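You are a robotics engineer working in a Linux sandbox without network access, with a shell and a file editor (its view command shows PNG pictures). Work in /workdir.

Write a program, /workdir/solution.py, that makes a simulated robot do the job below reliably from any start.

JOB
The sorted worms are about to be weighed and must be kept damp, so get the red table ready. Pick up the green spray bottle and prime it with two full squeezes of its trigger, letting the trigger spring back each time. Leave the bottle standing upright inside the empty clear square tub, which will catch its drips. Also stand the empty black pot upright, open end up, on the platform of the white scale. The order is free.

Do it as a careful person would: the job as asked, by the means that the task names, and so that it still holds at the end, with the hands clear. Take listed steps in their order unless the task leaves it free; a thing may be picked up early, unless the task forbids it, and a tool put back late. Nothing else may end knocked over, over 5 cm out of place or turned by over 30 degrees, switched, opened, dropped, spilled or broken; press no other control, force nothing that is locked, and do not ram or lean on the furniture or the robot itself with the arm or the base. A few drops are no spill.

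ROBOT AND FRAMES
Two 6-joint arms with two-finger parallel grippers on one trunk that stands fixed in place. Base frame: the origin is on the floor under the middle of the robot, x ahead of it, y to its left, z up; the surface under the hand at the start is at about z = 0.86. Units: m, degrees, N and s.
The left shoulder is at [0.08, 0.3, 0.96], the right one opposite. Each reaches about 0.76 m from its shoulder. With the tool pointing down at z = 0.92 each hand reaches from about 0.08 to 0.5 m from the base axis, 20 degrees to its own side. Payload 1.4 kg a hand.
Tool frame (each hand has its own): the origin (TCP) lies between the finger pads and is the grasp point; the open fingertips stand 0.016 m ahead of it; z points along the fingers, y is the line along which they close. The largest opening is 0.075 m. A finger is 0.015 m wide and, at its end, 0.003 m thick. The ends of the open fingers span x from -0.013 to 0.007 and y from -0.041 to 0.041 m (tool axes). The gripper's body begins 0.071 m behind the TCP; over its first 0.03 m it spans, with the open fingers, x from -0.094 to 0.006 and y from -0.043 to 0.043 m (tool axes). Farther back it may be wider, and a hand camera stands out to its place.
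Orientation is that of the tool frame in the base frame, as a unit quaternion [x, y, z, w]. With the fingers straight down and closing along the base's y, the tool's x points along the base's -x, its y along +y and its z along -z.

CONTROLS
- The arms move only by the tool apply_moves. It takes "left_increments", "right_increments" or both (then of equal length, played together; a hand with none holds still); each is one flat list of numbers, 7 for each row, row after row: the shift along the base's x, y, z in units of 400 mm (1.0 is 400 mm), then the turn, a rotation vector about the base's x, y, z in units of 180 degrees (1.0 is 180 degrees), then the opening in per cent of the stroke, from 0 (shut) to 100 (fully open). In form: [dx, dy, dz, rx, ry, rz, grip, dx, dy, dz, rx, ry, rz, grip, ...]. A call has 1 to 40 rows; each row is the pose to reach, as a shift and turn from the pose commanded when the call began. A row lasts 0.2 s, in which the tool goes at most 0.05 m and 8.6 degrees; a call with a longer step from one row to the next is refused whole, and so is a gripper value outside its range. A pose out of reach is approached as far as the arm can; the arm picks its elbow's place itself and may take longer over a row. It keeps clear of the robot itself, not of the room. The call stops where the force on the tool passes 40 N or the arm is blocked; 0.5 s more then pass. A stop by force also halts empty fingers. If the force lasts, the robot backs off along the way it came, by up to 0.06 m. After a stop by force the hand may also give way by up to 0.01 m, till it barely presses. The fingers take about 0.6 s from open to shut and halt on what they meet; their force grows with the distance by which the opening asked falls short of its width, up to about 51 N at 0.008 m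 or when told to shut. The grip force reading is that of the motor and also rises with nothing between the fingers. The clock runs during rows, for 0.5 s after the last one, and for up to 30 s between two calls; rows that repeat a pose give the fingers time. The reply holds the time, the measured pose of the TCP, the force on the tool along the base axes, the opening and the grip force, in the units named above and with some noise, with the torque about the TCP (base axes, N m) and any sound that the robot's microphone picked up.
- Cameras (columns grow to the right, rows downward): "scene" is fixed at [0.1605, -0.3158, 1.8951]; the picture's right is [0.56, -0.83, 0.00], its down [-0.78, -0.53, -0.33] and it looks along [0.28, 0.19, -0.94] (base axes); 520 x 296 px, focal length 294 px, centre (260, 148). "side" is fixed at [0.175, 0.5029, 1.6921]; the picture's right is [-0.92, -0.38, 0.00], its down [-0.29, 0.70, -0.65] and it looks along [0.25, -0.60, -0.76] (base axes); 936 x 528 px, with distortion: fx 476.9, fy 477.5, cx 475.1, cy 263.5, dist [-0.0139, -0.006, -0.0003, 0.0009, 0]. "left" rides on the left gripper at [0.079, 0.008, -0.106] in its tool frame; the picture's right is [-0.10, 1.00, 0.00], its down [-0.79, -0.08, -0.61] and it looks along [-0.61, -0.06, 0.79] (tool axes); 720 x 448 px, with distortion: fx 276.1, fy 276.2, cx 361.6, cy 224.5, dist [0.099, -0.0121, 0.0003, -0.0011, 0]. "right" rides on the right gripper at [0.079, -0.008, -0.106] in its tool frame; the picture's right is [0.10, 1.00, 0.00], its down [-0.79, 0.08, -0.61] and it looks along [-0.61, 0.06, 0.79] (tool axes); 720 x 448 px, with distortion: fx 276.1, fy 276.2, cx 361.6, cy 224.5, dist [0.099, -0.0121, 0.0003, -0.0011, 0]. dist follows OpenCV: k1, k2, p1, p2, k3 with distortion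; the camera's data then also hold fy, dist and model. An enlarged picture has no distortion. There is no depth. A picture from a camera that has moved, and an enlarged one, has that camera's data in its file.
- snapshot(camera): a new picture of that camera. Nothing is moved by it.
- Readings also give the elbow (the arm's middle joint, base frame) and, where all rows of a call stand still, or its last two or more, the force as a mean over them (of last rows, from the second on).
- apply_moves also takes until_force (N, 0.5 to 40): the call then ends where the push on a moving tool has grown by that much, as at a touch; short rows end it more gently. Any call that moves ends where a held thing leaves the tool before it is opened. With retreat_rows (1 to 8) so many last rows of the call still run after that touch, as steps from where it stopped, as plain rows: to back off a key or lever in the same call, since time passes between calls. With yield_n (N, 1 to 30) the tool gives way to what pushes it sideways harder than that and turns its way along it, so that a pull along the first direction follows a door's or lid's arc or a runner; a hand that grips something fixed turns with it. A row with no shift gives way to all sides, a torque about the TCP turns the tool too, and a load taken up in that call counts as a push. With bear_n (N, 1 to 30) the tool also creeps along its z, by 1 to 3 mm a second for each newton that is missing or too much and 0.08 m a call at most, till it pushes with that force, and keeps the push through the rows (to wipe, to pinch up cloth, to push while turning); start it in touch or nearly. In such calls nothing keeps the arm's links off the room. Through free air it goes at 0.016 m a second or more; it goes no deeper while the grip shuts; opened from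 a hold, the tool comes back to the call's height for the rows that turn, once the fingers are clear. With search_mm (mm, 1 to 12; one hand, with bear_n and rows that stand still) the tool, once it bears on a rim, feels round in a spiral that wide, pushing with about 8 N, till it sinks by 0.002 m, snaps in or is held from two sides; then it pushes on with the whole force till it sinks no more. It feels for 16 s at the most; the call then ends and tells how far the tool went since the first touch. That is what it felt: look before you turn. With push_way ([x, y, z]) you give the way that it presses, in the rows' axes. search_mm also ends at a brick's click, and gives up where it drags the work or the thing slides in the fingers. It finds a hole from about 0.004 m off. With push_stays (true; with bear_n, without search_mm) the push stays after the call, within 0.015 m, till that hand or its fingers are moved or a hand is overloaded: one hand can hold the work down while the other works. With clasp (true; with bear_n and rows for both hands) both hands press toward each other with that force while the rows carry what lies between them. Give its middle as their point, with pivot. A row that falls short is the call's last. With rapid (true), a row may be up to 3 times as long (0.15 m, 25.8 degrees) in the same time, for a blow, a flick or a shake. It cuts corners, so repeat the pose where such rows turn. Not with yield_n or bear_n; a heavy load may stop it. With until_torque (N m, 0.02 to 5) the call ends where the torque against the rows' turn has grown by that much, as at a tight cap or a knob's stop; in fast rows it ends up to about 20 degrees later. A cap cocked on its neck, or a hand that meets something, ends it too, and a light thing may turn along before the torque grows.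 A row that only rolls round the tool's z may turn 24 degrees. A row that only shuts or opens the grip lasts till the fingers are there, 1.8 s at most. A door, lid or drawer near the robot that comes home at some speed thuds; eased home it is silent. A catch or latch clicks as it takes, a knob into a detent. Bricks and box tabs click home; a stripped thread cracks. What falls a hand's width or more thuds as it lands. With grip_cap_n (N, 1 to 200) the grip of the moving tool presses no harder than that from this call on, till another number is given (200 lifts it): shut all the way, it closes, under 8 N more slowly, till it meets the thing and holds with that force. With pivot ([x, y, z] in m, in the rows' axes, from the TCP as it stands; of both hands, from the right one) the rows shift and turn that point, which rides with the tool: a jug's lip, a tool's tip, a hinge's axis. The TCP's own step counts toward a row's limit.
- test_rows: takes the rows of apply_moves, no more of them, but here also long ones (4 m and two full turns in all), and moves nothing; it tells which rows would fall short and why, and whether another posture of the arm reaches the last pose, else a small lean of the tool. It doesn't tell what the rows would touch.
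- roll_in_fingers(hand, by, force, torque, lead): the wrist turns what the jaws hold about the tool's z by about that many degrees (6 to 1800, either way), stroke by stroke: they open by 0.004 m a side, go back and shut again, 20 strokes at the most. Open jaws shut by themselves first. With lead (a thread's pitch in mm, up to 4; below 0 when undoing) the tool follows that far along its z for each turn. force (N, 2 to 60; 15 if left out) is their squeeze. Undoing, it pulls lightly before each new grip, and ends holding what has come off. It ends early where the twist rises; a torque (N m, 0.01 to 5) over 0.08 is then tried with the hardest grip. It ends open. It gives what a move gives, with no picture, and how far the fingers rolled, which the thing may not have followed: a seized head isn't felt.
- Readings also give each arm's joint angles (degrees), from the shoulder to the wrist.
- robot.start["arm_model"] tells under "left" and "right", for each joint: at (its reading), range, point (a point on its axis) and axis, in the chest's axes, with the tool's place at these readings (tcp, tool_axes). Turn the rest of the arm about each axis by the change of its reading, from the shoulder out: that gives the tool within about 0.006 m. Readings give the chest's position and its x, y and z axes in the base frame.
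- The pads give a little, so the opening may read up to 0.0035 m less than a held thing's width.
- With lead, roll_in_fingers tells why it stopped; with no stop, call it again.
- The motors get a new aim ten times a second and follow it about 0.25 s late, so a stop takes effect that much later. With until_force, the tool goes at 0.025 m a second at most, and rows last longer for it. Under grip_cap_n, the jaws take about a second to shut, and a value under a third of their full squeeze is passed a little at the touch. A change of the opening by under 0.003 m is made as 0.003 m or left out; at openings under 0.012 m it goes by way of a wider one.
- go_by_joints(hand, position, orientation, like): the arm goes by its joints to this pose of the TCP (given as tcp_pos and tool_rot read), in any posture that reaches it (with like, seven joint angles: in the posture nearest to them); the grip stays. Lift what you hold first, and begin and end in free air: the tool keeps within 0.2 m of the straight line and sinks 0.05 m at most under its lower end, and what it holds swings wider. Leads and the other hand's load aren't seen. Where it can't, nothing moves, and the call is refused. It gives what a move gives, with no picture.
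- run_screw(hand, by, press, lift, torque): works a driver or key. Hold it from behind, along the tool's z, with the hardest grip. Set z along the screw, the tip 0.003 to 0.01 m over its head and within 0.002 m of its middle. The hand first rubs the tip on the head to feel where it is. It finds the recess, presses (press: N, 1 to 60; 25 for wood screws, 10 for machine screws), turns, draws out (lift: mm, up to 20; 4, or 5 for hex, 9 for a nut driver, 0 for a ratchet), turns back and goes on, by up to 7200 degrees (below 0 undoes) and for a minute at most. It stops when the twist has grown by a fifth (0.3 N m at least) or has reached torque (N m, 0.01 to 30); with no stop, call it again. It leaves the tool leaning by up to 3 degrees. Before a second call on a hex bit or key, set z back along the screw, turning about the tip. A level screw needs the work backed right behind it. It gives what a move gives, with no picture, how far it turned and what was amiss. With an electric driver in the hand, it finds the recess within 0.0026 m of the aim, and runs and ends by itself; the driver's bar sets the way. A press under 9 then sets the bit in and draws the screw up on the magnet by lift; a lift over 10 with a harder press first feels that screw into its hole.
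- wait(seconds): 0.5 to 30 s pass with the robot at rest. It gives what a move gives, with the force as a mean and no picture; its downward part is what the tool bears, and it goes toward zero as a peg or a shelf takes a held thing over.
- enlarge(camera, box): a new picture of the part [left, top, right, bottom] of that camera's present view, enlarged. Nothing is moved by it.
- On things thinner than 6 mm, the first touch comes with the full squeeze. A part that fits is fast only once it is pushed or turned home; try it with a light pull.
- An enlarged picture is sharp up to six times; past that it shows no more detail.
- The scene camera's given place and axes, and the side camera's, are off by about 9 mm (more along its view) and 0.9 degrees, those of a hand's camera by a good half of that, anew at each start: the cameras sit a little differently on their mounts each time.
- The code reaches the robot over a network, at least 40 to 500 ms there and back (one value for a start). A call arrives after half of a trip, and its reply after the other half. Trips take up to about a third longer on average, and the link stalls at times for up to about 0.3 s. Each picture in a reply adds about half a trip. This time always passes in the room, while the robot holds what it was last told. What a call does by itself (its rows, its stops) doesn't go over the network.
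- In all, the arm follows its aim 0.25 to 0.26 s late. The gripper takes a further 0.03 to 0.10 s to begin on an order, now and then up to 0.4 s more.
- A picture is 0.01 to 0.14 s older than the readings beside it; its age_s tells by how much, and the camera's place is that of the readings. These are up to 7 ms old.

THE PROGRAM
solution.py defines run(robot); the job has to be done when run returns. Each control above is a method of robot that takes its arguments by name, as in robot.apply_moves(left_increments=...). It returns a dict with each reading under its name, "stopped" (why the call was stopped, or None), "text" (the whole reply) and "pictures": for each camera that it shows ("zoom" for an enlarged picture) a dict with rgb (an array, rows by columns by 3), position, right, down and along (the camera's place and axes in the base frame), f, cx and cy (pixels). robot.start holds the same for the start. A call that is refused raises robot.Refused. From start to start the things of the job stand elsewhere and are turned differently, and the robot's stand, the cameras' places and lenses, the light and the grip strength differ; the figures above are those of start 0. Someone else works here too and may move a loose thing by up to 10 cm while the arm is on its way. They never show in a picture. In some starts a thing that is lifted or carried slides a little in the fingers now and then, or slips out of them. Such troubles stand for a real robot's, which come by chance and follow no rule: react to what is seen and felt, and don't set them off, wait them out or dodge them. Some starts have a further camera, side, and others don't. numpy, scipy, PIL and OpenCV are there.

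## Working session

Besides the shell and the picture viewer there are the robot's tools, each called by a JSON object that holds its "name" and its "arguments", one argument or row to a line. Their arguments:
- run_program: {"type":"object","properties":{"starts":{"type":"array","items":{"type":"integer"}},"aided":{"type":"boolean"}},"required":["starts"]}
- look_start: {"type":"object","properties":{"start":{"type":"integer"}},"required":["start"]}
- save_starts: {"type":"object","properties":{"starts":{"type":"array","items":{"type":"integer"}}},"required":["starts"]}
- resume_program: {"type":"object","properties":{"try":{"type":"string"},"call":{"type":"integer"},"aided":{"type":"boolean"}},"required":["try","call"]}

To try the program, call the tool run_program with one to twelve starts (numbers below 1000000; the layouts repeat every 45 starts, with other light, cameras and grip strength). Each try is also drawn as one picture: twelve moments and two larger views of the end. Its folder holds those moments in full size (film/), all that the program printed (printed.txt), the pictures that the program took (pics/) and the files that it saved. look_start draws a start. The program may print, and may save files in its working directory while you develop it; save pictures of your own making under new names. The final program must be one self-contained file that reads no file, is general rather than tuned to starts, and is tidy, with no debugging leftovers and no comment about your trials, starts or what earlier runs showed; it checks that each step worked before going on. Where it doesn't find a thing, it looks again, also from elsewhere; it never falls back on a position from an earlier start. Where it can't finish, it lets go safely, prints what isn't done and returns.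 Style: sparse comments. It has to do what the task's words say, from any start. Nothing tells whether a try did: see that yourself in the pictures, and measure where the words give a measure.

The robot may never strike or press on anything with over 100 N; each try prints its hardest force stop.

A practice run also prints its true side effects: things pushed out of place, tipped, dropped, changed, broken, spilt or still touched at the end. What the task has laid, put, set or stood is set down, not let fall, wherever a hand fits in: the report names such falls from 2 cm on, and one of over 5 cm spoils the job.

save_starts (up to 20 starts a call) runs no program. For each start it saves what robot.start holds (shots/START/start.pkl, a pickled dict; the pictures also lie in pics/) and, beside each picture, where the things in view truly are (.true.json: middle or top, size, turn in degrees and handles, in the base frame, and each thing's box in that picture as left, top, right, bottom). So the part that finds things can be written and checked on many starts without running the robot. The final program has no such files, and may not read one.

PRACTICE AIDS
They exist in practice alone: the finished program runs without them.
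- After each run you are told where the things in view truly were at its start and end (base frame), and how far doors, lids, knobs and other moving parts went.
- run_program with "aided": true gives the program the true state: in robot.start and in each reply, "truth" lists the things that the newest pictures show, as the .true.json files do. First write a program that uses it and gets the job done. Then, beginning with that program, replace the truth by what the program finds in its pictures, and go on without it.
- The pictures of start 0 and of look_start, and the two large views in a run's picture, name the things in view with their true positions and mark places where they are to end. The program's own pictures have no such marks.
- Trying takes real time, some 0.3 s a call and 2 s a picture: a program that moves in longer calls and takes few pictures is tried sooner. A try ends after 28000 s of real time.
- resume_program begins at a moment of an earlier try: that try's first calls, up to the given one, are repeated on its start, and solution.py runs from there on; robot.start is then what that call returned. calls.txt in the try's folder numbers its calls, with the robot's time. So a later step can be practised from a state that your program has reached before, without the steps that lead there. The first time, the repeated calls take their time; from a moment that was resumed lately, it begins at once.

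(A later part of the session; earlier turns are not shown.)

```bash
cd /workdir && cat src/g_job.py
```

```text
# ---------------------------------------------------------------- the job

# held: the thing's true place in the tool frame; seen: the place that the hand's camera gives it; origin: where it stood.
Load = namedtuple('Load', 'arm name grasp held seen origin')


class Job:
    def __init__(self, robot):
        self.robot = robot
        self.left, self.right = self.arms = Arm(robot, 'left'), Arm(robot, 'right')
        self.left.partner, self.right.partner = self.right, self.left
        self.lookouts = [Lookout(robot, camera) for camera in ('scene', 'side') if camera in robot.start['pictures']]
        self.where, self.sightings, self.lost, self.slipped = {}, {}, set(NAMES), set()
        self.squeezes, self.load = 0, None
        for name in NAMES:
            rough = [Sighting(*found, lookout) for lookout in self.lookouts
                     for found in lookout.candidates(name, *WORKSPACE, TABLE)[:1] if found[1] > THINGS[name].match]
            if rough:
                self.where[name] = agreed(rough)

    def observe(self, *names, anchor=None, lookouts=None):
        """Finds things anew, in agreement with an anchor thing whose place a hand knows; gives those not seen."""
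        found = {name: [] for name in names}
        for lookout in lookouts or self.lookouts:
            lookout.refresh()
            if anchor:
                lookout.align(anchor, self.where[anchor], self.load is None)
            for name in names:
                sighting = self.seek(lookout, name)
                if sighting:
                    found[name].append(sighting)
                    lookout.last[name] = sighting
        self.sightings.update({name: found[name] for name in names if found[name]})
        self.where.update({name: agreed(sightings) for name, sightings in self.sightings.items()})
        DBG('observe', self.where, {k: len(v) for k, v in found.items()})
        return {name for name in names if not found[name]}

    def seek(self, lookout, name):
        """A sighting of a thing; far from its last place only a clear one counts."""
        covers = self.covers(name)
        if name in self.lost:
            return lookout.find(name, covers)
        last = self.where[name]
        near = lookout.find(name, covers, last, self.level(name, last), self.load is not None)
        far = None if near else lookout.find(name, covers)
        return far if far and far.match > THINGS[name].match + 0.2 else near

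    def seek_fallen_pot(self):
        """Takes the pot to lie on its side if that fits the pictures clearly better."""
        upright, near = ([], None) if 'pot' in self.lost else (self.sightings['pot'], self.where['pot'])
        found = filter(None, (lookout.find('fallen pot', (), near) for lookout in self.lookouts))
        fallen = [sighting._replace(pose=sighting.pose @ LYING) for sighting in found]
        if max(map(second, fallen), default=0) > max(map(second, upright), default=0) + 0.1:
            self.sightings['pot'], self.where['pot'] = fallen, agreed(fallen)
            self.lost.discard('pot')
        DBG('fallen', [s.match for s in fallen], [s.match for s in upright])

    def covers(self, name):
        """What may hide a thing or be taken for it: other things, and the arm that holds one."""
        others = {'scale': ('bottle', 'pot', 'tub'), 'tub': ('bottle', 'pot')}.get(name, ())
        covers = [(apply(self.where[other], THINGS[other].shape.points), 0.008) for other in others if other not in self.lost]
        if self.load:
            arm = self.load.arm
            bones = arm.skeleton(arm.joints(arm.pose)[0])
            hand = np.vstack([bones[2:], apply(arm.pose, HAND_BALLS[:, :3])])
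            covers += [(bones[:2], 0.04), (bones[1:3], 0.04), (hand, 0.025)]
        return covers

    def survey(self):
        """Finds all things; what the fixed cameras miss is sought with the hands' cameras."""
        for lookout in self.lookouts:
            lookout.realign()
        self.lost = self.observe(*NAMES)
        if 'pot' in self.lost | self.slipped:
            self.seek_fallen_pot()
        for name, support in (('bottle', 'tub'), ('pot', 'scale')):
            if name not in self.lost and self.level(name, self.where[name]) > TABLE:
                self.lost.discard(support)
        for arm in self.arms:
            for swing in (-35, -5, 25):
                if self.lost:
                    arm.travel(arm.stance(swing, 0.17, 60), obstacles(self.where))
                    self.lost = self.observe(*self.lost, lookouts=[Lookout(self.robot, arm.hand)])
            self.park(arm)

    def level(self, name, T):
        """The height at which a thing would stand at T."""
        if name == 'pot' and 'scale' in self.where and apart(T, self.where['scale']) < 0.1:
            return TABLE + PLATFORM[2]
        if name == 'bottle' and 'tub' in self.where and apart(T, self.where['tub']) < 0.08:
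            return TABLE + TUB_FLOOR
        return TABLE

    def upright(self, name, T, pivot):
        """A standing thing's pose without the lean that a hand's camera gives it."""
        if on_side(T):
            return T
        T = about(pivot, from_rotvec(np.cross(T[:3, 2], UP))) @ T
        return standing(*T[:2, 3], bearing(T[:, 0]), self.level(name, T))

    def sight(self, arm, name, grasp, spread):
        T = track(arm.look(), name, self.where[name], spread, grasp.pose[:3, 3])
        if T is None:
            raise Setback(f'the {arm.hand} camera does not see the {name} where it was')
        self.sightings.pop(name, None)
        self.where[name] = T
        return T

    def first_look(self, arm, name, grasp):
        """Looks at a thing from a safe distance, from about where the hand will come; gives the pose seen."""
        T, blocks = self.where[name] @ grasp.pose, obstacles(self.where)
        middle, points = self.where[name][:3, 3], apply(self.where[name], THINGS[name].shape.points)
        off, options = wrap(heading_of(T) - bearing(middle - arm.base)), []
        changes = itertools.product((0, 0.25, 0.5, 1), (-0.03, 0, 0.03, 0.06), (0, 0.04, 0.08), (0, 12, 24, 36))
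        for ease, closer, higher, dip in changes:
            P = about(middle, spin('z', -ease * off)) @ stand_off(T, grasp, (grasp.far[0] - closer, grasp.far[1] + higher))
            P = P @ frame(R=spin('y', dip))
            if arm.room(P) > 4:
                tight = 5 * ramp(arm.gap(P, blocks), 0.055, 0.01) + 6 * ramp(arm.sees(P, points), 0.9, 0.1)
                if name == 'pot':  # seen edge-on, its rim is like any level line
                    tight += 3 * ramp((P @ arm.mount)[2, 3] - points[:, 2].max(), 0.07, 0.02)
                options.append((ease + 15 * abs(closer) + 8 * higher + dip / 40 + tight, P))
        if not options:
            raise Setback(f'no place from which to look at the {name}')
        arm.travel(by_cost(options)[0][1], blocks)
        seen = self.sight(arm, name, grasp, FAR)
        self.where[name] = self.upright(name, seen, (seen @ grasp.pose)[:3, 3])
        self.observe(anchor=name)
        return seen

    def approach(self, arm, name, grasp, seen):
        """Brings the open hand close before a thing that its camera has seen."""
        arm.grip = 100 * grasp.opening / STROKE
        arm.travel(stand_off(seen @ grasp.pose, grasp), obstacles(self.where))
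        self.where[name] = seen
        for _ in range(3):
            near = stand_off(self.sight(arm, name, grasp, NEAR) @ grasp.pose, grasp)
            strayed = norm(offset(arm.pose, near)[:3])
            arm.settle(near, 0.003)
            if strayed < 0.02:
                break

    def close_in(self, arm, name, grasp):
        """Brings the open fingers round a thing, guided by the hand's camera."""
        arm.at_work, blocks = grasp, obstacles(self.where, name)
        for _ in range(4):
            T = self.where[name] @ grasp.pose
            unturned = frame(T[:3, 3], arm.goal[:3, :3])  # the hand does not follow a turning thing into its neighbour
            arm.settle(unturned if arm.gap(T, blocks) < min(0.012, arm.gap(unturned, blocks)) else T)
            error = offset(arm.pose, self.sight(arm, name, grasp, CLOSE) @ grasp.pose)
            DBG('grasp error', error[:3] * 1000, np.degrees(error[3:]))
            if norm(error[:3]) < 0.0035:
                return
        if norm(error[:3]) > 0.007:
            raise Setback(f'the {arm.hand} hand does not get to its place on the {name}')

    def take(self, name, choose):
        """Grasps a thing in the way that choose gives as (cost, arm, grasp), asking again after a first look."""
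        arm = None
        for _ in range(4):
            looker, (_, arm, grasp) = arm, choose()
            if arm is None:
                if looker:
                    raise Setback(f'no grasp of the {name} is in reach')
                arm, grasp = nearest_grasp(self.arms, self.where[name], GRASPS[name])
            if arm is looker:
                break
            if looker:
                self.park(looker)
            with arm.attempt(self.where[name] @ grasp.pose):
                seen = self.first_look(arm, name, grasp)
        DBG('take', name, arm.hand, grasp)
        with arm.attempt(self.where[name] @ grasp.pose):
            self.approach(arm, name, grasp, seen)
            self.close_in(arm, name, grasp)
            seen = self.where[name]
            origin = self.upright(name, seen, arm.pose[:3, 3])
            self.load = Load(arm, name, grasp, inv(arm.pose) @ origin, inv(arm.pose) @ seen, origin)
            arm.set_grip(0)
            DBG('shut', arm.opening)
            self.check_load()
        arm.load = placed(self.load.held, THINGS[name].balls)

    def check_load(self):
        """Looks at what the hand holds and takes note if it has slid."""
        arm, name, grasp, held, seen, _ = self.load
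        if arm.opening < grasp.width[0]:
            arm.unload()
            raise Setback(f'the {name} is not in the hand')
        T = track(arm.look(), name, arm.pose @ seen, HELD, inv(seen)[:3, 3])
        if arm.opening > grasp.width[1] or T is None:
            raise Setback(f'the {name} is not held well')
        now = inv(arm.pose) @ T
        DBG('load', arm.opening, (inv(seen)[:3, 3] - inv(now)[:3, 3]) * 1000, np.degrees(offset(arm.pose @ seen, T)[3:]))
        self.load = self.load._replace(held=now @ inv(seen) @ held, seen=now)
        self.where[name] = arm.pose @ self.load.held

    def slide(self, T):
        """Draws the load over the table with most of its weight taken, and tells whether there was a way for that."""
        arm, name = self.load[:2]
        goal, blocks = T @ inv(self.load.held), obstacles(self.where, name)
        if not arm.route(arm.goal, goal, blocks, arm.load, level=True):
            return False
        arm.travel(goal, blocks, weight=0.65 * THINGS[name].weight, level=True)
        self.check_load()
        return True

    def carry(self, T):
        arm, name = self.load[:2]
        arm.travel(T @ inv(self.load.held), obstacles(self.where, name), weight=THINGS[name].weight)
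        self.where[name] = arm.pose @ self.load.held

    def hold_at(self, T, within):
        """Trims the load's place to a pose close by, and gives the distance left."""
        arm, name = self.load[:2]
        left = arm.settle(T @ inv(self.load.held), within)
        self.where[name] = arm.pose @ self.load.held
        return left

    def best_target(self, targets, sliding=False):
        arm, name, grasp, held = self.load[:4]
        yaw = bearing(self.where[name][:, 0])
        options = by_cost((cost + 0.003 * abs(wrap(bearing(T[:, 0]) - yaw)), T) for cost, T in targets)
        target = best_place(arm, name, grasp, held, self.where, options, sliding)[1]
        if target is None:
            arm.misses.append(arm.pose)
            raise Setback(f'no place in reach for the {name}')
        return target

    def put_on(self, support, targets, above):
        """Carries the load over the best of targets(), sees that the support is still there, and sets it down."""
        name = self.load.name
        self.observe(support, anchor=name)
        for _ in range(4):
            target = self.best_target(targets())
            self.carry(shifted(target, above * UP))
            self.check_load()
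            if name == 'bottle' and any(lookout.confirms(support, self.covers(support)) for lookout in self.lookouts):
                break
            self.observe(support, anchor=name)
            hovering, target = target, self.best_target(targets())
            if apart(hovering, target) < 0.035:
                break
        self.hold_at(shifted(target, above * UP), 0.006)
        for _ in range(3):
            self.bring_low(target)
            self.check_load()
            DBG('low', apart(self.where[name], target))
            if apart(self.where[name], target) < 0.012:
                break
        self.put_down(target)

    def bring_low(self, T):
        if self.hold_at(shifted(T, 0.02 * UP), 0.004) > 0.025:
            raise Setback(f'the {self.load.name} does not come down')

    def put_down(self, T):
        arm, name = self.load[:2]
        if self.where[name][2, 3] > T[2, 3] + 0.024:
            self.bring_low(T)
        arm.lower(T @ inv(self.load.held))
        self.where[name], self.load = T, None
        self.slipped.discard(name)
        self.withdraw(arm)

    def park(self, arm, others=NO_BALLS):
        if arm.goal is not arm.home:
            if not arm.calibrated or arm.route(arm.goal, arm.home, obstacles(self.where), others=others) is None:
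                arm.rise(obstacles(self.where))
            arm.travel(arm.home, obstacles(self.where), others)
            DBG('parked', arm.hand, offset(arm.aim, arm.pose)[:3] * 1000)
            if norm(offset(arm.aim, arm.pose)[:3]) > 0.02:
                arm.resume()
        if not arm.calibrated:
            arm.calibrate()

    def withdraw(self, arm, others=NO_BALLS):
        """Opens the hand, backs it away from its work and parks it."""
        if arm.at_work:
            grasp, arm.at_work = arm.at_work, None
            arm.set_grip(grasp.opening)
            arm.unload()
            DBG('let go', offset(arm.goal, arm.pose)[:3] * 1000)
            arm.play([stand_off(arm.goal, grasp)])
        arm.grip = 100
        self.park(arm, others)

    def free_hands(self):
        """Parks both hands; what is held is set down first, where it is or on a free spot."""
        if self.load and not len(self.load.arm.load):
            self.slipped.add(self.load.name)
            self.load = None
        holder = self.load and self.load.arm
        for arm in self.arms:
            if arm is not holder:
                self.withdraw(arm, holder.balls(holder.pose) if holder else NO_BALLS)
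        if holder:
            name = self.load.name
            T = self.where[name] = holder.pose @ self.load.held
            target = self.load.origin if on_side(T) else standing(*T[:2, 3], bearing(T[:, 0]), self.level(name, T))
            if T[2, 3] > target[2, 3] + 0.015:
                target = self.load.origin
                with suppress(Setback):
                    target = self.best_target([(cost, standing(x, y, yaw)) for cost, x, y in free_spots(self.where, name)
                                               for yaw in range(0, 360, 15)])
                self.carry(shifted(target, 0.03 * UP))
            self.put_down(target)

    def turn_bottle(self):
        """Slides and turns the bottle toward where the right hand can take its head from behind."""
        self.observe('scale', 'tub', anchor='bottle')
        target = self.best_target(turning_targets(self.right, self.where), sliding=True)
        self.load.arm.misses.append(self.load.arm.pose)  # so that a turn that gains nothing is not repeated
        if not self.slide(target):
            self.carry(shifted(target, 0.03 * UP))
            self.check_load()
        self.put_down(target)

    def squeeze(self, pinch):
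        """Pulls the trigger home and lets it spring back; a pull that clicked counts even if the fingers then slip off."""
        try:
            self.left.set_grip(0)
        finally:
            full = self.left.clicked or pinch.width[0] < self.left.opening < pinch.width[1]
            self.squeezes += full
            DBG('squeezed', self.left.opening, self.left.clicked)
        self.left.set_grip(STROKE)
        if not full:
            raise Setback('the trigger did not go all the way')

    def prime(self):
        """Holds the bottle up with the right hand and works its trigger with the left."""
        left, right = self.arms
        self.observe('scale', 'tub', anchor='bottle')
        _, T, pinch = priming_place(left, right, self.load.held, self.where)
        if T is None:
            raise Setback('no place where both hands reach the bottle')
        self.slide(standing(*T[:2, 3], bearing(T[:, 0])))
        self.carry(T)
        self.check_load()
        self.hold_at(T, 0.006)
        others = right.balls(right.pose)
        left.travel(stand_off(self.where['bottle'] @ pinch.pose, pinch, pinch.far), obstacles(self.where), others)
        left.settle(stand_off(self.sight(left, 'bottle', pinch, FAR) @ pinch.pose, pinch, (0.045, 0)), 0.003)
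        self.sight(left, 'bottle', pinch, NEAR)
        while self.squeezes < 2:
            self.close_in(left, 'bottle', pinch)
            self.squeeze(pinch)
        self.withdraw(left, others)
        self.check_load()

    def bottle_grasp(self):
        """The right hand's hold for priming if that is easy, else a grasp with which to turn the bottle."""
        holds = ways_to_take([self.right], self.where, 'bottle', HOLDS)
        if holds and holds[0][0] < (2.5 if self.right.goal is self.right.home else 3.5):
            return holds[0]
        return best_transfer(self.arms, self.where, 'bottle', turning_targets(self.right, self.where), True)

    def tend_bottle(self):
        self.take('bottle', self.bottle_grasp)
        if self.load.arm is self.left or not any(self.load.grasp is hold for hold in HOLDS):
            self.turn_bottle()
            return
        if self.squeezes < 2:
            self.prime()
        self.put_on('tub', lambda: tub_targets(self.where), TUB_HEIGHT + 0.025)

    def right_pot(self):
        """Lifts the pot from its side and turns it upright in the air."""
        arm, held = self.load.arm, self.load.held
        self.carry(shifted(self.where['pot'], 0.11 * UP))
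        upright = (frame(arm.goal[:3, 3], spin('z', yaw) @ held[:3, :3].T) for yaw in range(0, 360, 15))
        self.carry(max(upright, key=arm.room) @ held)

    def tend_pot(self):
        self.take('pot', lambda: best_transfer(self.arms, self.where, 'pot', platform_targets(self.where), False))
        if on_side(self.where['pot']):
            self.right_pot()
        else:
            self.carry(shifted(self.where['pot'], 0.035 * UP))
        self.check_load()
        self.put_on('scale', lambda: platform_targets(self.where), 0.038)

    def left_to_do(self):
        """(words, action) of each step that is not done; the action is None where its things were not found."""
        bottle, pot = (not self.lost & pair for pair in ({'bottle', 'tub'}, {'pot', 'scale'}))
        in_tub = bottle and self.level('bottle', self.where['bottle']) > TABLE
        off_centre = pot and abs(apply(inv(self.where['scale']), self.where['pot'][:3, 3]) - PLATFORM)
        on_scale = pot and not on_side(self.where['pot']) and off_centre[0] < 0.052 and off_centre[1] < 0.022
        steps = [(self.squeezes >= 2, 'prime the bottle', self.tend_bottle if bottle else None),
                 (in_tub and 'bottle' not in self.slipped, 'stand the bottle in the tub', self.tend_bottle if bottle else None),
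                 (on_scale and 'pot' not in self.slipped, 'stand the pot on the scale', self.tend_pot if pot else None)]
        return [(words, action) for done, words, action in steps if not done]


def run(robot):
    job, tries = Job(robot), Counter()
    for _ in range(30):
        try:
            job.free_hands()
            job.survey()
            action = next((action for _, action in job.left_to_do() if action and tries[action] < 12), None)
            if action is None:
                break
            tries[action] += 1
            action()
        except (Setback, robot.Refused) as setback:
            print('Setback:', setback)
    with suppress(Setback):
        job.free_hands()
    if job.lost:
        print('Not found:', ', '.join(sorted(job.lost)))
    undone = [words for words, _ in job.left_to_do()]
    print('Not done: ' + ', '.join(undone) if undone else 'The job is done.')
```

```bash
cd /workdir && cat runs/051_start171/log.txt | cut -c1-200 | tail -45; ls runs/051_start171; cat src/c_shapes.py | head -70
```

```text
231s take pot left z0.146 a0 p32
   #69 track pot 0.71 (0.526,0.185,0.867 y6 t5) d[1.1 1.7 2.8]
   #70 track pot 0.80 (0.528,0.189,0.866 y5 t4) d[ 1.9  3.7 -0.6]
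243s grasp error [ 1.5  1.9 -0.4] [ 0.7  0.6 -1.1]
245s shut 0.0066
   #71 track pot 0.72 (0.537,0.187,0.868 y0 t4) d[ 7.8 -3.2  0.1]
245s load 0.0066 [ 1.5 -2.9 -0.2] [ 0.  -0.6 -5. ]
   #72 track pot 0.73 (0.537,0.181,0.893 y-0 t6) d[ 0.1 -3.4 -1. ]
248s load 0.0066 [-0.6 -0.   0.1] [-1.3 -0.3 -0. ]
   #73 scene align pot 0.47 (0.510,0.196,0.882 y-1 t2) d[-1.5  1.4 -4.4]
248s align scene pot 0.469 [23.1 -3.   0. ]
   #74 scene unmoved scale 0.96 (0.488,-0.115,0.860 y-63 t0) d[ 0.1 -0.5  0.2]
248s steady scene scale [0.96, 0.49, 0.46]
   #75 side align pot 0.49 (0.540,0.196,0.887 y-1 t2) d[-2.8 -3.8  0.9]
248s align side pot 0.4858 [-6.9 -4.1  0. ]
   #76 side unmoved scale 0.83 (0.518,-0.116,0.859 y-63 t0) d[ 2.7  1.9 -0.2]
248s steady side scale [0.83, 0.38, 0.33]
248s observe {bottle:(0.416,-0.506,0.864 y-59 t0) pot:(0.532,0.191,0.886 y-0 t1) scale:(0.510,-0.120,0.860 y-63 t0) tub:(0.401,-0.469,0.860 y46 t0)} {scale:2}
   #77 track pot 0.70 (0.531,-0.120,0.940 y-45 t7) d[ 2.3  1.8 -1. ]
256s load 0.0062 [-0.4  6.3  0.7] [-1.1  0.7 -0.2]
   #78 scene align pot 0.50 (0.515,-0.100,0.929 y-44 t2) d[-4.8 -0.4 -4. ]
256s align scene pot 0.4992 [22. -9.  0.]
   #79 scene unmoved scale 0.91 (0.487,-0.116,0.860 y-62 t0) d[-1.2 -1.2  0. ]
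256s steady scene scale [0.92, 0.44, 0.43]
   #80 side align pot 0.61 (0.544,-0.096,0.930 y-44 t2) d[-5.5 -4.6 -3.3]
256s align side pot 0.6085 [ -9.7 -17.8   0. ]
   #81 side unmoved scale 0.88 (0.518,-0.117,0.860 y-63 t0) d[3.  1.4 0.1]
256s steady side scale [0.87, 0.66, 0.36]
256s observe {bottle:(0.415,-0.516,0.864 y-59 t0) pot:(0.535,-0.110,0.933 y-45 t2) scale:(0.509,-0.128,0.860 y-63 t0) tub:(0.399,-0.478,0.860 y46 t0)} {scale:2}
   #82 track pot 0.63 (0.519,-0.127,0.913 y-60 t5) d[-0.7 -0.6 -0.6]
264s load 0.0062 [ 0.2  0.2 -0.2] [-0.2  0.3  0.1]
264s low 0.003236
268s lower -6 [ 2.  -0.5  8.3] [-1.1 -1.5 -0.5]
271s let go [0.1 1.  1.6]
282s parked left [-0.1 -2.2 -4.5]
   #83 scene bottle 0.60 (0.387,-0.495,0.868 y-59 t1) d[-3.8  2.7  4.4]
   #84 scene pot 0.60 (0.509,-0.112,0.890 y0 t1) d[-2.6 -1.   1.7]
   #85 scene scale 0.97 (0.488,-0.115,0.863 y-63 t0) d[-1.1  0.2  2.9]
   #86 scene tub 0.94 (0.377,-0.467,0.859 y46 t1) d[-0.1 -0.2 -1.2]
   #87 side bottle 0.67 (0.419,-0.500,0.861 y-59 t0) d[-2.4 -8.7 -3.1]
   #88 side pot 0.57 (0.540,-0.108,0.893 y1 t0) d[2.6 6.7 5.2]
   #89 side scale 0.81 (0.510,-0.132,0.849 y-62 t2) d[ -7.7 -15.  -11.6]
   #90 side tub 0.89 (0.409,-0.466,0.858 y46 t0) d[-1.6 -2.7 -1.6]
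282s observe {bottle:(0.408,-0.495,0.864 y-59 t0) pot:(0.529,-0.112,0.888 y0 t0) scale:(0.507,-0.116,0.860 y-63 t0) tub:(0.398,-0.466,0.860 y46 t0)} {bottle:2 pot:2 scale:2 tub:2}
The job is done.
calls.txt
film
film.png
log.txt
moves.pkl
pics
printed.txt
solution.py
v001.pkl
v001_scene.jpg
v002.pkl
v002_scene.jpg
v003.pkl
v003_scene.jpg
v004.pkl
v004_scene.jpg
v005.pkl
v005_side.jpg
v006.pkl
v006_side.jpg
v007.pkl
v007_side.jpg
v008.pkl
v008_side.jpg
v009.pkl
v009_track.jpg
v010.pkl
v010_scene.jpg
v011.pkl
v011_side.jpg
v012.pkl
v012_track.jpg
v013.pkl
v013_track.jpg
v014.pkl
v014_track.jpg
v015.pkl
v015_scene.jpg
v016.pkl
v016_scene.jpg
v017.pkl
v017_scene.jpg
v018.pkl
v018_side.jpg
v019.pkl
v019_side.jpg
v020.pkl
v020_side.jpg
v021.pkl
v021_track.jpg
v022.pkl
v022_scene.jpg
v023.pkl
v023_scene.jpg
v024.pkl
v024_scene.jpg
v025.pkl
v025_scene.jpg
v026.pkl
v026_side.jpg
v027.pkl
v027_side.jpg
v028.pkl
v028_side.jpg
v029.pkl
v029_side.jpg
v030.pkl
v030_track.jpg
v031.pkl
v031_scene.jpg
v032.pkl
v032_side.jpg
v033.pkl
v033_track.jpg
v034.pkl
v034_track.jpg
v035.pkl
v035_track.jpg
v036.pkl
v036_scene.jpg
v037.pkl
v037_scene.jpg
v038.pkl
v038_scene.jpg
v039.pkl
v039_side.jpg
v040.pkl
v040_side.jpg
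v041.pkl
v041_side.jpg
v042.pkl
v042_track.jpg
v043.pkl
v043_track.jpg
v044.pkl
v044_track.jpg
v045.pkl
v045_track.jpg
v046.pkl
v046_track.jpg
v047.pkl
v047_track.jpg
v048.pkl
v048_track.jpg
v049.pkl
v049_track.jpg
v050.pkl
v050_track.jpg
v051.pkl
v051_scene.jpg
v052.pkl
v052_scene.jpg
v053.pkl
v053_side.jpg
v054.pkl
v054_side.jpg
v055.pkl
v055_track.jpg
v056.pkl
v056_scene.jpg
v057.pkl
v057_track.jpg
v058.pkl
v058_scene.jpg
v059.pkl
v059_scene.jpg
v060.pkl
v060_scene.jpg
v061.pkl
v061_scene.jpg
v062.pkl
v062_side.jpg
v063.pkl
v063_side.jpg
v064.pkl
v064_side.jpg
v065.pkl
v065_side.jpg
v066.pkl
v066_track.jpg
v067.pkl
v067_scene.jpg
v068.pkl
v068_side.jpg
v069.pkl
v069_track.jpg
v070.pkl
v070_track.jpg
v071.pkl
v071_track.jpg
v072.pkl
v072_track.jpg
v073.pkl
v073_scene.jpg
v074.pkl
v074_scene.jpg
v075.pkl
v075_side.jpg
v076.pkl
v076_side.jpg
v077.pkl
v077_track.jpg
v078.pkl
v078_scene.jpg
v079.pkl
v079_scene.jpg
v080.pkl
v080_side.jpg
v081.pkl
v081_side.jpg
v082.pkl
v082_track.jpg
v083.pkl
v083_scene.jpg
v084.pkl
v084_scene.jpg
v085.pkl
v085_scene.jpg
v086.pkl
v086_scene.jpg
v087.pkl
v087_side.jpg
v088.pkl
v088_side.jpg
v089.pkl
v089_side.jpg
v090.pkl
v090_side.jpg

# ---------------------------------------------------------------- the things

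def ring(z, half_x, half_y=None, power=2.0, count=32):
    a = np.linspace(0, 2 * np.pi, count, endpoint=False)
    x, y = (np.sign(w) * np.abs(w) ** (2 / power) for w in (np.cos(a), np.sin(a)))
    return np.column_stack([half_x * x, (half_y or half_x) * y, np.full(count, z)])


def rounded(z, half_x, half_y, radius, centre=(0, 0)):
    a = np.radians([90 * corner + 22.5 * k for corner in range(4) for k in range(5)])
    signs = np.repeat([[1, 1], [-1, 1], [-1, -1], [1, -1]], 5, axis=0)
    flat = signs * [half_x - radius, half_y - radius] + radius * np.column_stack([np.cos(a), np.sin(a)])
    return np.column_stack([flat + centre, np.full(20, z)])


def slab(profile, half):
    """A side profile of (x, z) in mm, given a thickness."""
    return np.array([[x, side * half, z] for x, z in profile for side in (-1, 1)]) / 1000


def stack(*layers):
    return np.vstack(layers)


def closed(loop):
    return np.vstack([loop, loop[:1]])


# The bottle's origin is under its neck, with the nozzle along +x.
BOTTLE = Shape([
    (stack(ring(0.003, 0.0376, 0.0244, 2.9), ring(0.008, 0.040, 0.0244, 2.9), ring(0.077, 0.040, 0.0244, 2.9),
           ring(0.0877, 0.0376, 0.023, 2.6), ring(0.1337, 0.0146)), GREEN),
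    (stack(ring(0.125, 0.0132, count=16), ring(0.1616, 0.0132, count=16)), GREEN),
    (stack(ring(0.1616, 0.0163), ring(0.18, 0.0163)), ORANGE),
    (stack(ring(0.18, 0.011, count=16), ring(0.193, 0.011, count=16)), ORANGE),
    (slab([(44, 203.3), (43, 223.4), (-22.4, 220), (-31.5, 213.4), (-15.7, 191.8), (12.2, 194)], 11.3), WHITE),
    (slab([(-31.5, 213.4), (-39.4, 184.4), (-33.3, 180.8), (-15.7, 191.8)], 11.2), WHITE),
    (slab([(44, 205.8), (57.6, 205.8), (57.6, 220.6), (44, 220.6)], 7.4), ORANGE),
    (slab([(40.2, 201), (31.3, 201), (39.8, 173.3), (46.7, 173.3)], 6.3), ORANGE),
    (slab([(39.8, 173.3), (46.7, 173.3), (43.5, 155), (38.6, 155)], 6.3), ORANGE)])

POT_HEIGHT, POT_RADIUS = 0.1523, 0.0648
POT = Shape([(stack(ring(0.0, 0.0494, count=48), ring(0.1417, 0.0601, count=48)), DARK),
             (stack(ring(0.1417, POT_RADIUS, count=48), ring(POT_HEIGHT, POT_RADIUS, count=48)), DARK)])
POT_CLOSE = Shape(POT.parts, [(closed(ring(z, POT_RADIUS, count=48)), ANY) for z in (0.1417, POT_HEIGHT)])
LYING = frame((-0.075, 0, 0.049), spin('y', 83.8))  # the pot on its side, with the open end toward +x
FALLEN_POT = Shape([(apply(LYING, points), colour) for points, colour in POT.parts])

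# The scale's origin is under the middle of its body, with the keys toward -y.
PLATFORM = np.array([0.0, 0.023, 0.029])
SCALE = Shape([(stack(*(rounded(z, 0.1043, 0.096, 0.0066) for z in (0.0075, 0.0195))), WHITE),
               (stack(*(rounded(z, 0.1015, 0.0693, 0.0035, PLATFORM[:2]) for z in (0.0195, PLATFORM[2]))), WHITE)],
              [(closed(ring(0.023, 0.010) + [x, -0.0683, 0]), ANY) for x in (-0.0802, 0.0802)]
              + [(closed(rounded(0.0225, 0.0338, 0.0146, 0.001, (0, -0.0702))), ANY)])

TUB_HEIGHT, TUB_FLOOR = 0.079, 0.004
TUB = Shape(lines=[(closed(rounded(0.0774, 0.0934, 0.0934, 0.031)), WIRE),
                   (closed(rounded(0.0026, 0.076, 0.076, 0.0244)), WIRE)])

# The open left gripper's outline as its camera sees it, in mm of the tool frame; the right one is its mirror image.
FINGER_OUTLINE = (
    [(-44.8, -37.5, -37.1), (-17.5, -37.5, 3.5), (-5.4, -37.5, 16.4), (4.7, -37.5, 16.3), (6.8, -39.1, 14.2),
     (7.1, -43.6, -12.7), (7.7, -60.3, -54.4), (7.7, -60.4, -62.2), (-25.0, -60.0, -62.5)],
    [(-27.0, 61.4, -69.1), (5.3, 61.3, -69.1), (7.5, 59.4, -50.2), (7.5, 44.1, -13.4), (6.8, 39.7, 13.7),
     (5.9, 37.5, 14.9), (-4.0, 37.5, 15.0), (-15.2, 37.5, 3.0), (-35.0, 37.6, -28.5)],
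    [(8.5, 34.9, -64.2), (7.8, 4.9, -64.0)])
```

```bash
cd /workdir && cat src/e_plan.py
```

```text
# ---------------------------------------------------------------- planning

# yaws and turns: the headings tried in a search and in a fit; match: the least that counts as seen;
# blocks (x, half x, half y, rounding, height) stand for it as an obstacle, balls when it is carried.
Thing = namedtuple('Thing', 'shape yaws turns match weight blocks balls')
THINGS = {
    'bottle': Thing(BOTTLE, range(0, 360, 90), range(0, 360, 45), 0.36, 6.0,
                    [(0, 0.016, 0, 0.026, 0.135), (0.009, 0.036, 0, 0.014, 0.224)],
                    np.array([[x, 0, z, 0.026] for x in (-0.016, 0.016) for z in (0.024, 0.07)] + [[0.03, 0, 0.19, 0.03]])),
    'pot': Thing(POT, [0], [0], 0.33, 1.0, [(0, 0, 0, POT_RADIUS, POT_HEIGHT)],
                 np.array([[*point, 0.02] for z, r in ((0.018, 0.033), (0.08, 0.038), (0.14, 0.046))
                           for point in ring(z, r, count=8)])),
    'scale': Thing(SCALE, range(0, 90, 10), range(0, 360, 90), 0.45, None, [(0, 0.105, 0.096, 0, 0.03)], NO_BALLS),
    'tub': Thing(TUB, range(0, 90, 10), [0], 0.4, None, [(0, 0.064, 0.064, 0.032, TUB_HEIGHT)], NO_BALLS),
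    'fallen pot': Thing(FALLEN_POT, range(0, 360, 20), (0, 180), 0.42, None, [], NO_BALLS)}
NAMES = 'bottle', 'pot', 'scale', 'tub'

# pose: the tool in the thing's frame; near and far: (back, up) of the places to look from; width: the opening when it holds.
Grasp = namedtuple('Grasp', 'pose opening cost near far width')


def head_grasps(angle):
    """The bottle's head by its sides, from behind (0) or from the front (180)."""
    for pitch, cost in ((15, 0), (25, 0.2), (6, 0.5)) if angle == 0 else ((15, 0.3), (25, 0.2), (5, 0.5)):
        pose = frame((0.002 if angle == 0 else 0.01, 0, 0.205), pointing(angle, pitch))
        yield Grasp(pose, STROKE, cost, (0.08, 0.005), (0.17, 0.02), (0.015, 0.03))


def tail_grasps():
    """The back end of the head, for a bottle at the limit of reach."""
    for pitch in (5, -5):
        yield Grasp(frame((-0.02, 0, 0.205), pointing(0, pitch)), STROKE, 2.0, (0.07, 0.005), (0.15, 0.02), (0.015, 0.03))


def neck_grasps(angle):
    """The bottle's neck, with the fingers passing the trigger and the head's tail; at full reach, with their tips."""
    side = abs(angle)
    opening = STROKE if side > 140 or side < 50 else 0.052 if side < 95 else 0.042
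    aside = np.sign(angle) * {110: 0.003, 120: 0.003, 130: 0.003, 150: -0.007, 160: -0.004}.get(side, 0)
    for pitch, short, cost in ((0, 0.005, 0.7 + 0.4 * (10 < side < 70)), (-9, 0.005, 0.8), (-3, 0.013, 4), (-9, 0.014, 4)):
        pose = frame((0, 0, 0.143), pointing(angle, pitch)) @ frame((0, aside, -short))
        cost += {110: 0.5, 120: 1.2, 130: 2.5, 140: np.inf, 150: 3.0, 160: 0.8}.get(side, 0)
        yield Grasp(pose, opening, cost, (0.08, 0), (0.17, 0.04), (0.018, 0.037))


def rim_grasps():
    """The pot's rim, one finger inside and one outside."""
    for pitch, cost in ((45, 0), (32, 0.1), (22, 0.4), (16, 1.0)):
        depth = 0.02 if pitch > 20 else 0.016
        for angle, side in itertools.product(range(0, 360, 15), (-1, 1)):
            tip = frame((0.012, side * 0.06, POT_HEIGHT - depth), spin('x', -6 * side) @ pointing(0, pitch))
            pose = frame(R=spin('z', angle)) @ tip @ frame((-0.006, 0, -0.016))
            yield Grasp(pose, 0.05, cost, (0.018, 0.046), (0.08, 0.07), (0.0015, 0.02))


def pinch_grasps():
    """One finger before the trigger and one behind the collar; the width is that with the trigger pressed home."""
    for pitch, cost in ((-6, 0), (0, 0.1)):
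        yield Grasp(frame((0.015, 0.006, 0.152), pointing(-90, pitch)), STROKE, cost, (0.085, 0), (0.1, 0), (0.043, 0.054))


ANGLES = range(-170, 181, 10)
HOLDS, NECKS = list(head_grasps(0)), {angle: list(neck_grasps(angle)) for angle in ANGLES}
GRASPS = {'bottle': sum(NECKS.values(), [*HOLDS, *head_grasps(180), *tail_grasps()]), 'pot': list(rim_grasps())}


def on_side(T):
    return T[2, 2] < 0.5


def stand_off(T, grasp, by=None):
    """The tool pose T of a grasp, drawn back and up; for a thing on its side, up is along its axis."""
    thing, (back, up) = T @ inv(grasp.pose), by or grasp.near
    axis = thing[:3, 2] if on_side(thing) else UP
    away = np.cross(axis, T[:3, 1])
    return shifted(T, back * away / norm(away) + up * axis)


def obstacles(where, *but):
    return [(T @ frame((x, 0, 0)), *size) for name, T in where.items() if name not in but for x, *size in THINGS[name].blocks]


def strain(arm, T, grasp, blocks):
    """The cost of taking or leaving a thing with the tool at T: infinite where that is out of reach or too tight."""
    if abs(wrap(heading_of(T) - bearing(T[:3, 3] - arm.base))) > 75 or arm.room(T) < 2:
        return np.inf
    before = stand_off(T, grasp)
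    room, gap = arm.room(T, before), min(arm.gap(P, blocks) for P in (T, before))
    if gap < 0.03:
        gap = min(gap, arm.gap(moved(T, offset(T, before) / 2), blocks))
    if room < 2 or gap < -0.006:
        return np.inf
    missed = sum(apart(T, miss) < 0.03 and norm(offset(T, miss)[3:]) < 0.25 for miss in arm.misses)
    return 3 * ramp(room, 20, 2) ** 2 + 3 * ramp(gap, 0.045, 0.008) ** 2 + 30 * ramp(gap, 0.007, -0.006) + 1.5 * missed


def ways_to_take(arms, where, name, grasps):
    """(cost, arm, grasp) for each possible grasp, cheapest first."""
    blocks = obstacles(where, name)
    ways = [(grasp.cost + strain(arm, where[name] @ grasp.pose, grasp, blocks), arm, grasp) for arm in arms for grasp in grasps]
    return sorted((way for way in ways if way[0] < np.inf), key=first)


def nearest_grasp(arms, T, grasps):
    """The arm and grasp that come closest to reaching a thing."""
    return min(itertools.product(arms, grasps), key=lambda way: norm(apply(T @ way[1].pose, -way[0].tool) - way[0].base))


def best_place(arm, name, grasp, held, where, targets, sliding, limit=np.inf):
    """The cheapest of the (cost, target) given, for a thing that lies at held in the tool frame; sliding is preferred."""
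    options, tool, blocks, thing = [], inv(held), obstacles(where, name), THINGS[name]
    for cost, target in targets:
        if cost >= limit or len(options) >= 40 and cost > sorted(cost for cost, _ in options)[11]:
            break
        cost += strain(arm, target @ tool, grasp, blocks)
        if cost < limit:
            options.append((cost, target))
    lifts = [(cost + arm.burden(T @ tool, thing.weight) + 5 * sliding, T) for cost, T in options]
    best = min([(limit, None)] + lifts, key=first)
    for cost, target in by_cost(options)[:12 * sliding]:
        if cost < best[0] and arm.route(where[name] @ tool, target @ tool, blocks, placed(held, thing.balls), level=True):
            return cost, target
    return best


def best_transfer(arms, where, name, targets, sliding):
    """The cheapest (cost, arm, grasp) that brings a thing to one of the targets."""
    best = np.inf, None, None
    for cost, arm, grasp in ways_to_take(arms, where, name, GRASPS[name]):
        more, target = best_place(arm, name, grasp, inv(grasp.pose), where, targets, sliding, best[0] - cost)
        if target is not None:
            best = cost + more, arm, grasp
    return best


def by_cost(options):
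    return sorted(options, key=first)


def tub_targets(where):
    x, y = where['tub'][:2, 3]
    return [(0, standing(x, y, yaw, TABLE + TUB_FLOOR)) for yaw in range(-90, 91, 10)]


def platform_targets(where):
    """Poses for the pot; for a far scale it may be set on its near edge, leaning a little toward the robot."""
    targets = []
    for x, y, lean in itertools.product((0, -0.02, 0.02, -0.035, 0.035), (0, -0.008, 0.008), (0, 5, 10)):
        spot = apply(where['scale'], PLATFORM + [x, y, 0])
        cost, leaning = 100 * abs(y) + 40 * abs(x) + 0.2 * lean, about(spot - [0.049, 0, 0], spin('y', -lean))
        targets += [(cost, leaning @ standing(*spot[:2], yaw, spot[2])) for yaw in range(0, 360, 15)]
    return by_cost(targets)


def free_spots(where, name):
    """(cost, x, y) of places on the table with room for a thing, cheaper where it can slide straight there."""
    blocks, radius = obstacles(where, name), 0.042 if name == 'bottle' else POT_RADIUS
    here = where[name][:2, 3]
    spots = [(x, y) for x in np.arange(0.48, 0.76, 0.03) for y in np.arange(-0.42 if x < 0.64 else -0.33, 0.4, 0.03)]
    for spot in spots + [here]:
        gap = clearance(np.array([[*spot, TABLE, radius]]), blocks)
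        if gap > 0.012:
            way = clearance(np.array([[*point, TABLE, radius] for point in np.linspace(here, spot, 10)[1:]]), blocks)
            yield 2 * ramp(gap, 0.06, 0.012) ** 2 + 3 * ramp(way, 0.02, -0.03) + 2 * norm(here - spot), *spot


def turning_targets(right, where):
    """Places for the bottle, cheapest where the right hand can take its head from behind, at once or after more turns."""
    targets, blocks, neck, offs = [], obstacles(where, 'bottle'), NECKS[0][0], np.array(ANGLES)
    angle_costs = np.array([[NECKS[-wrap(off - heading)][0].cost for off in offs] for heading in offs])
    for cost, x, y in by_cost(free_spots(where, 'bottle'))[:140]:
        out = np.array([x, y]) - right.base[:2]
        poses = [standing(x, y, bearing(out) + off) for off in offs]
        ready = np.array([min(hold.cost + strain(right, T @ hold.pose, hold, blocks) for hold in HOLDS) for T in poses])
        rest = np.where(ready < 2, ready + (offs / 60) ** 2 + 3 * ramp(y, -0.24, -0.42),
                        14 + abs(offs) / 20 + 20 * max(norm(out) - 0.62, 0))
        sweep = np.array([strain(right, T @ neck.pose, neck, blocks) for T in poses])
        for _, i, j in itertools.product(range(2), *[np.flatnonzero(sweep < np.inf)] * 2):
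            turn = 3 + angle_costs[i] + sweep[i] + 2 * sweep[min(i, j):max(i, j) + 1].max()
            rest = np.minimum(rest, turn + np.roll(rest, i - j))
        targets += zip(cost + rest, poses)
    return by_cost(targets)


def priming_place(left, right, held, where):
    """(cost, pose, grasp): a place for the bottle low over a flat spot that both hands reach, and the left hand's pinch."""
    blocks, best, tool = obstacles(where, 'bottle'), (np.inf, None, None), inv(held)
    spots = [(cost, (x, y, TABLE)) for cost, x, y in free_spots(where, 'bottle')]
    if 'scale' in where:
        spots += [(4.5, apply(where['scale'], PLATFORM + [x, 0, 0])) for x in (0, -0.04, 0.04)]
    places = itertools.product(spots, (0.035, 0.06, 0.09, 0.12), range(-20, 101, 10), pinch_grasps())
    for cost, spot, lift, yaw, grasp in by_cost((cost + 20 * lift + grasp.cost, spot, lift, yaw, grasp)
                                                for (cost, spot), lift, yaw, grasp in places if norm(spot - left.base) < 0.78):
        if cost >= best[0]:
            break
        T = standing(*spot[:2], yaw, spot[2] + lift)
        hold, pinch = T @ tool, T @ grasp.pose
        before = stand_off(pinch, grasp, grasp.far)
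        cost += right.burden(hold, THINGS['bottle'].weight)
        room = cost < best[0] and min(right.room(hold), left.room(pinch, before))
        cost += 2 * ramp(room, 22, 5) ** 2 + 3 * ramp(left.joints(pinch)[0][2], 50, 25) ** 2
        if room > 5 and cost < best[0]:
            gap = min(right.gap(hold, blocks), left.gap(pinch, blocks), left.gap(before, blocks))
            cost += 4 * ramp(gap, 0.05, 0.015) ** 2
            if gap > 0.015 and cost < best[0]:
                best = cost, T, grasp
    return best
```

```bash
cd /workdir && cat runs/051_start171/log.txt | cut -c1-200 | sed -n 60,125p
```

```text
107s align side bottle 0.6731 [-12.7   1.4   0. ]
107s observe {bottle:(0.720,-0.234,0.860 y47 t0) pot:(0.521,0.204,0.859 y8 t0) scale:(0.507,-0.114,0.860 y-63 t0) tub:(0.397,-0.465,0.859 y46 t0)} {}
107s take bottle right z0.205 a0 p6
   #33 track bottle 0.60 (0.728,-0.240,0.861 y46 t2) d[ 6.7 -5.  -1.2]
   #34 track bottle 0.50 (0.728,-0.237,0.860 y46 t2) d[ 0.9  2.9 -0.7]
118s grasp error [ 1.5  2.2 -0.8] [ 0.3  0.3 -0. ]
120s shut 0.0238
   #35 track bottle 0.52 (0.723,-0.246,0.861 y47 t2) d[-5.3 -8.8  0.9]
120s load 0.0238 [ 1.1 -1.   1. ] [-2.5  1.9  1. ]
   #36 scene align bottle 0.53 (0.702,-0.236,0.854 y45 t1) d[ 0.8  7.8 -6.8]
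120s align scene bottle 0.5291 [ 15.8 -13.6   0. ]
   #37 scene unmoved scale 0.93 (0.488,-0.115,0.861 y-63 t0) d[-0.4 -0.   0.6]
120s steady scene scale [0.94, 0.49, 0.42]
   #38 scene unmoved tub 0.88 (0.376,-0.465,0.859 y46 t0) d[-0.2  0.9 -0.2]
120s steady scene tub [0.88, 0.35, 0.32]
   #39 side align bottle 0.57 (0.733,-0.237,0.859 y45 t1) d[ 4.9  6.3 -1.6]
120s align side bottle 0.5684 [-17.7 -14.2   0. ]
   #40 side unmoved scale 0.91 (0.518,-0.117,0.859 y-63 t0) d[ 3.1  1.  -0.3]
120s steady side scale [0.91, 0.42, 0.4]
   #41 side unmoved tub 0.72 (0.407,-0.472,0.856 y47 t0) d[-2.3 -4.8 -1.7]
120s steady side tub [0.72, 0.34, 0.34]
120s observe {bottle:(0.715,-0.249,0.861 y47 t3) pot:(0.515,0.189,0.859 y8 t0) scale:(0.502,-0.130,0.860 y-63 t0) tub:(0.392,-0.480,0.859 y46 t0)} {scale:2 tub:2}
   #42 track bottle 0.55 (0.706,-0.097,0.865 y58 t3) d[-2.4 -4.   0.2]
128s load 0.0238 [1.  0.  0.4] [-1.3  0.8 -0.4]
   #43 track bottle 0.52 (0.697,-0.089,0.887 y59 t2) d[-2.5 -1.2 -1.7]
131s load 0.0238 [-1.2 -0.5 -1.5] [ 0.   0.7 -0.1]
   #44 track bottle 0.65 (0.689,-0.083,0.915 y60 t4) d[-2.8  8.4 19.8]
   #45 track bottle 0.60 (0.689,-0.084,0.915 y59 t4) d[ 0.5 -1.1 -0.5]
   #46 track bottle 0.49 (0.693,-0.082,0.915 y58 t4) d[ 3.7  2.2 -0. ]
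149s grasp error [ 2.7  3.1 -1.6] [-0.2 -0.1 -0.9]
   #47 track bottle 0.51 (0.693,-0.081,0.915 y58 t4) d[0.8 1.1 0.7]
152s grasp error [0.4 1.7 0.3] [-0.2 -0.   0.2]
  TEXT heard: click
154s squeezed 0.0503 True
   #48 track bottle 0.48 (0.692,-0.081,0.918 y58 t5) d[-1.4  0.3  3. ]
163s grasp error [-2.1 -0.1  4.4] [ 0.2 -0.3  0.4]
   #49 track bottle 0.51 (0.692,-0.082,0.919 y58 t5) d[-0.2 -1.1  0.6]
167s grasp error [ 0.  -1.7  1.4] [-0.1 -0.3  0.1]
  TEXT heard: click
169s squeezed 0.0488 True
171s let go [-0.2  2.  -1.1]
184s parked left [ 1.1 -2.1  2.1]
   #50 track bottle 0.52 (0.702,-0.085,0.904 y61 t3) d[ 1.6 -1.2  1.5]
184s load 0.0238 [1.4 0.6 1.5] [-0.8 -0.4  0.6]
   #51 scene align bottle 0.58 (0.679,-0.070,0.903 y59 t6) d[-0.2 13.5 -0.7]
184s align scene bottle 0.5815 [ 16.3 -20.    0. ]
   #52 scene unmoved tub 0.93 (0.377,-0.466,0.859 y46 t0) d[ 0.3  0.1 -0.5]
184s steady scene tub [0.92, 0.3]
   #53 side align bottle 0.58 (0.712,-0.065,0.903 y59 t6) d[ 5.8 17.3 -0.5]
184s align side bottle 0.5777 [-16.5 -25.    0. ]
   #54 side unmoved tub 0.72 (0.407,-0.472,0.856 y47 t0) d[-2.3 -4.8 -1.5]
184s steady side tub [0.73, 0.39, 0.39]
184s observe {bottle:(0.695,-0.090,0.903 y61 t2) pot:(0.516,0.181,0.859 y8 t0) scale:(0.503,-0.138,0.860 y-63 t0) tub:(0.393,-0.488,0.859 y46 t0)} {tub:2}
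   #55 track bottle 0.54 (0.402,-0.506,0.974 y-60 t5) d[ 3.1 -7.7  1.4]
195s load 0.0238 [ 0.2 -0.2  0.7] [-2.1 -0.9 -0.4]
   #56 scene unmoved tub 0.55 (0.376,-0.466,0.859 y46 t0) d[0. 0. 0.]
   #57 track bottle 0.53 (0.399,-0.493,0.883 y-63 t2) d[ 3.7  3.7 -0.1]
201s load 0.0238 [ 0.2 -1.1 -0.1] [ 1.3 -1.4 -2.3]
201s low 0.006664
207s lower -6 [ 1.3 -0.2  1.6] [-0.5 -1.6 -0.4]
208s lower -14 [ 1.4 -1.   1. ] [-1.2 -2.5 -0.4]
212s let go [-0.3 -0.1  1.4]
221s parked right [-0.2  2.3  1.8]
   #58 scene bottle 0.54 (0.393,-0.506,0.881 y121 t1) d[-5.6  3.3 16.8]
   #59 scene pot 0.56 (0.503,0.206,0.852 y6 t1) d[-1.4  1.8 -7.1]
   #60 scene scale 0.97 (0.488,-0.115,0.863 y-63 t0) d[-1.2  0.1  3. ]
```

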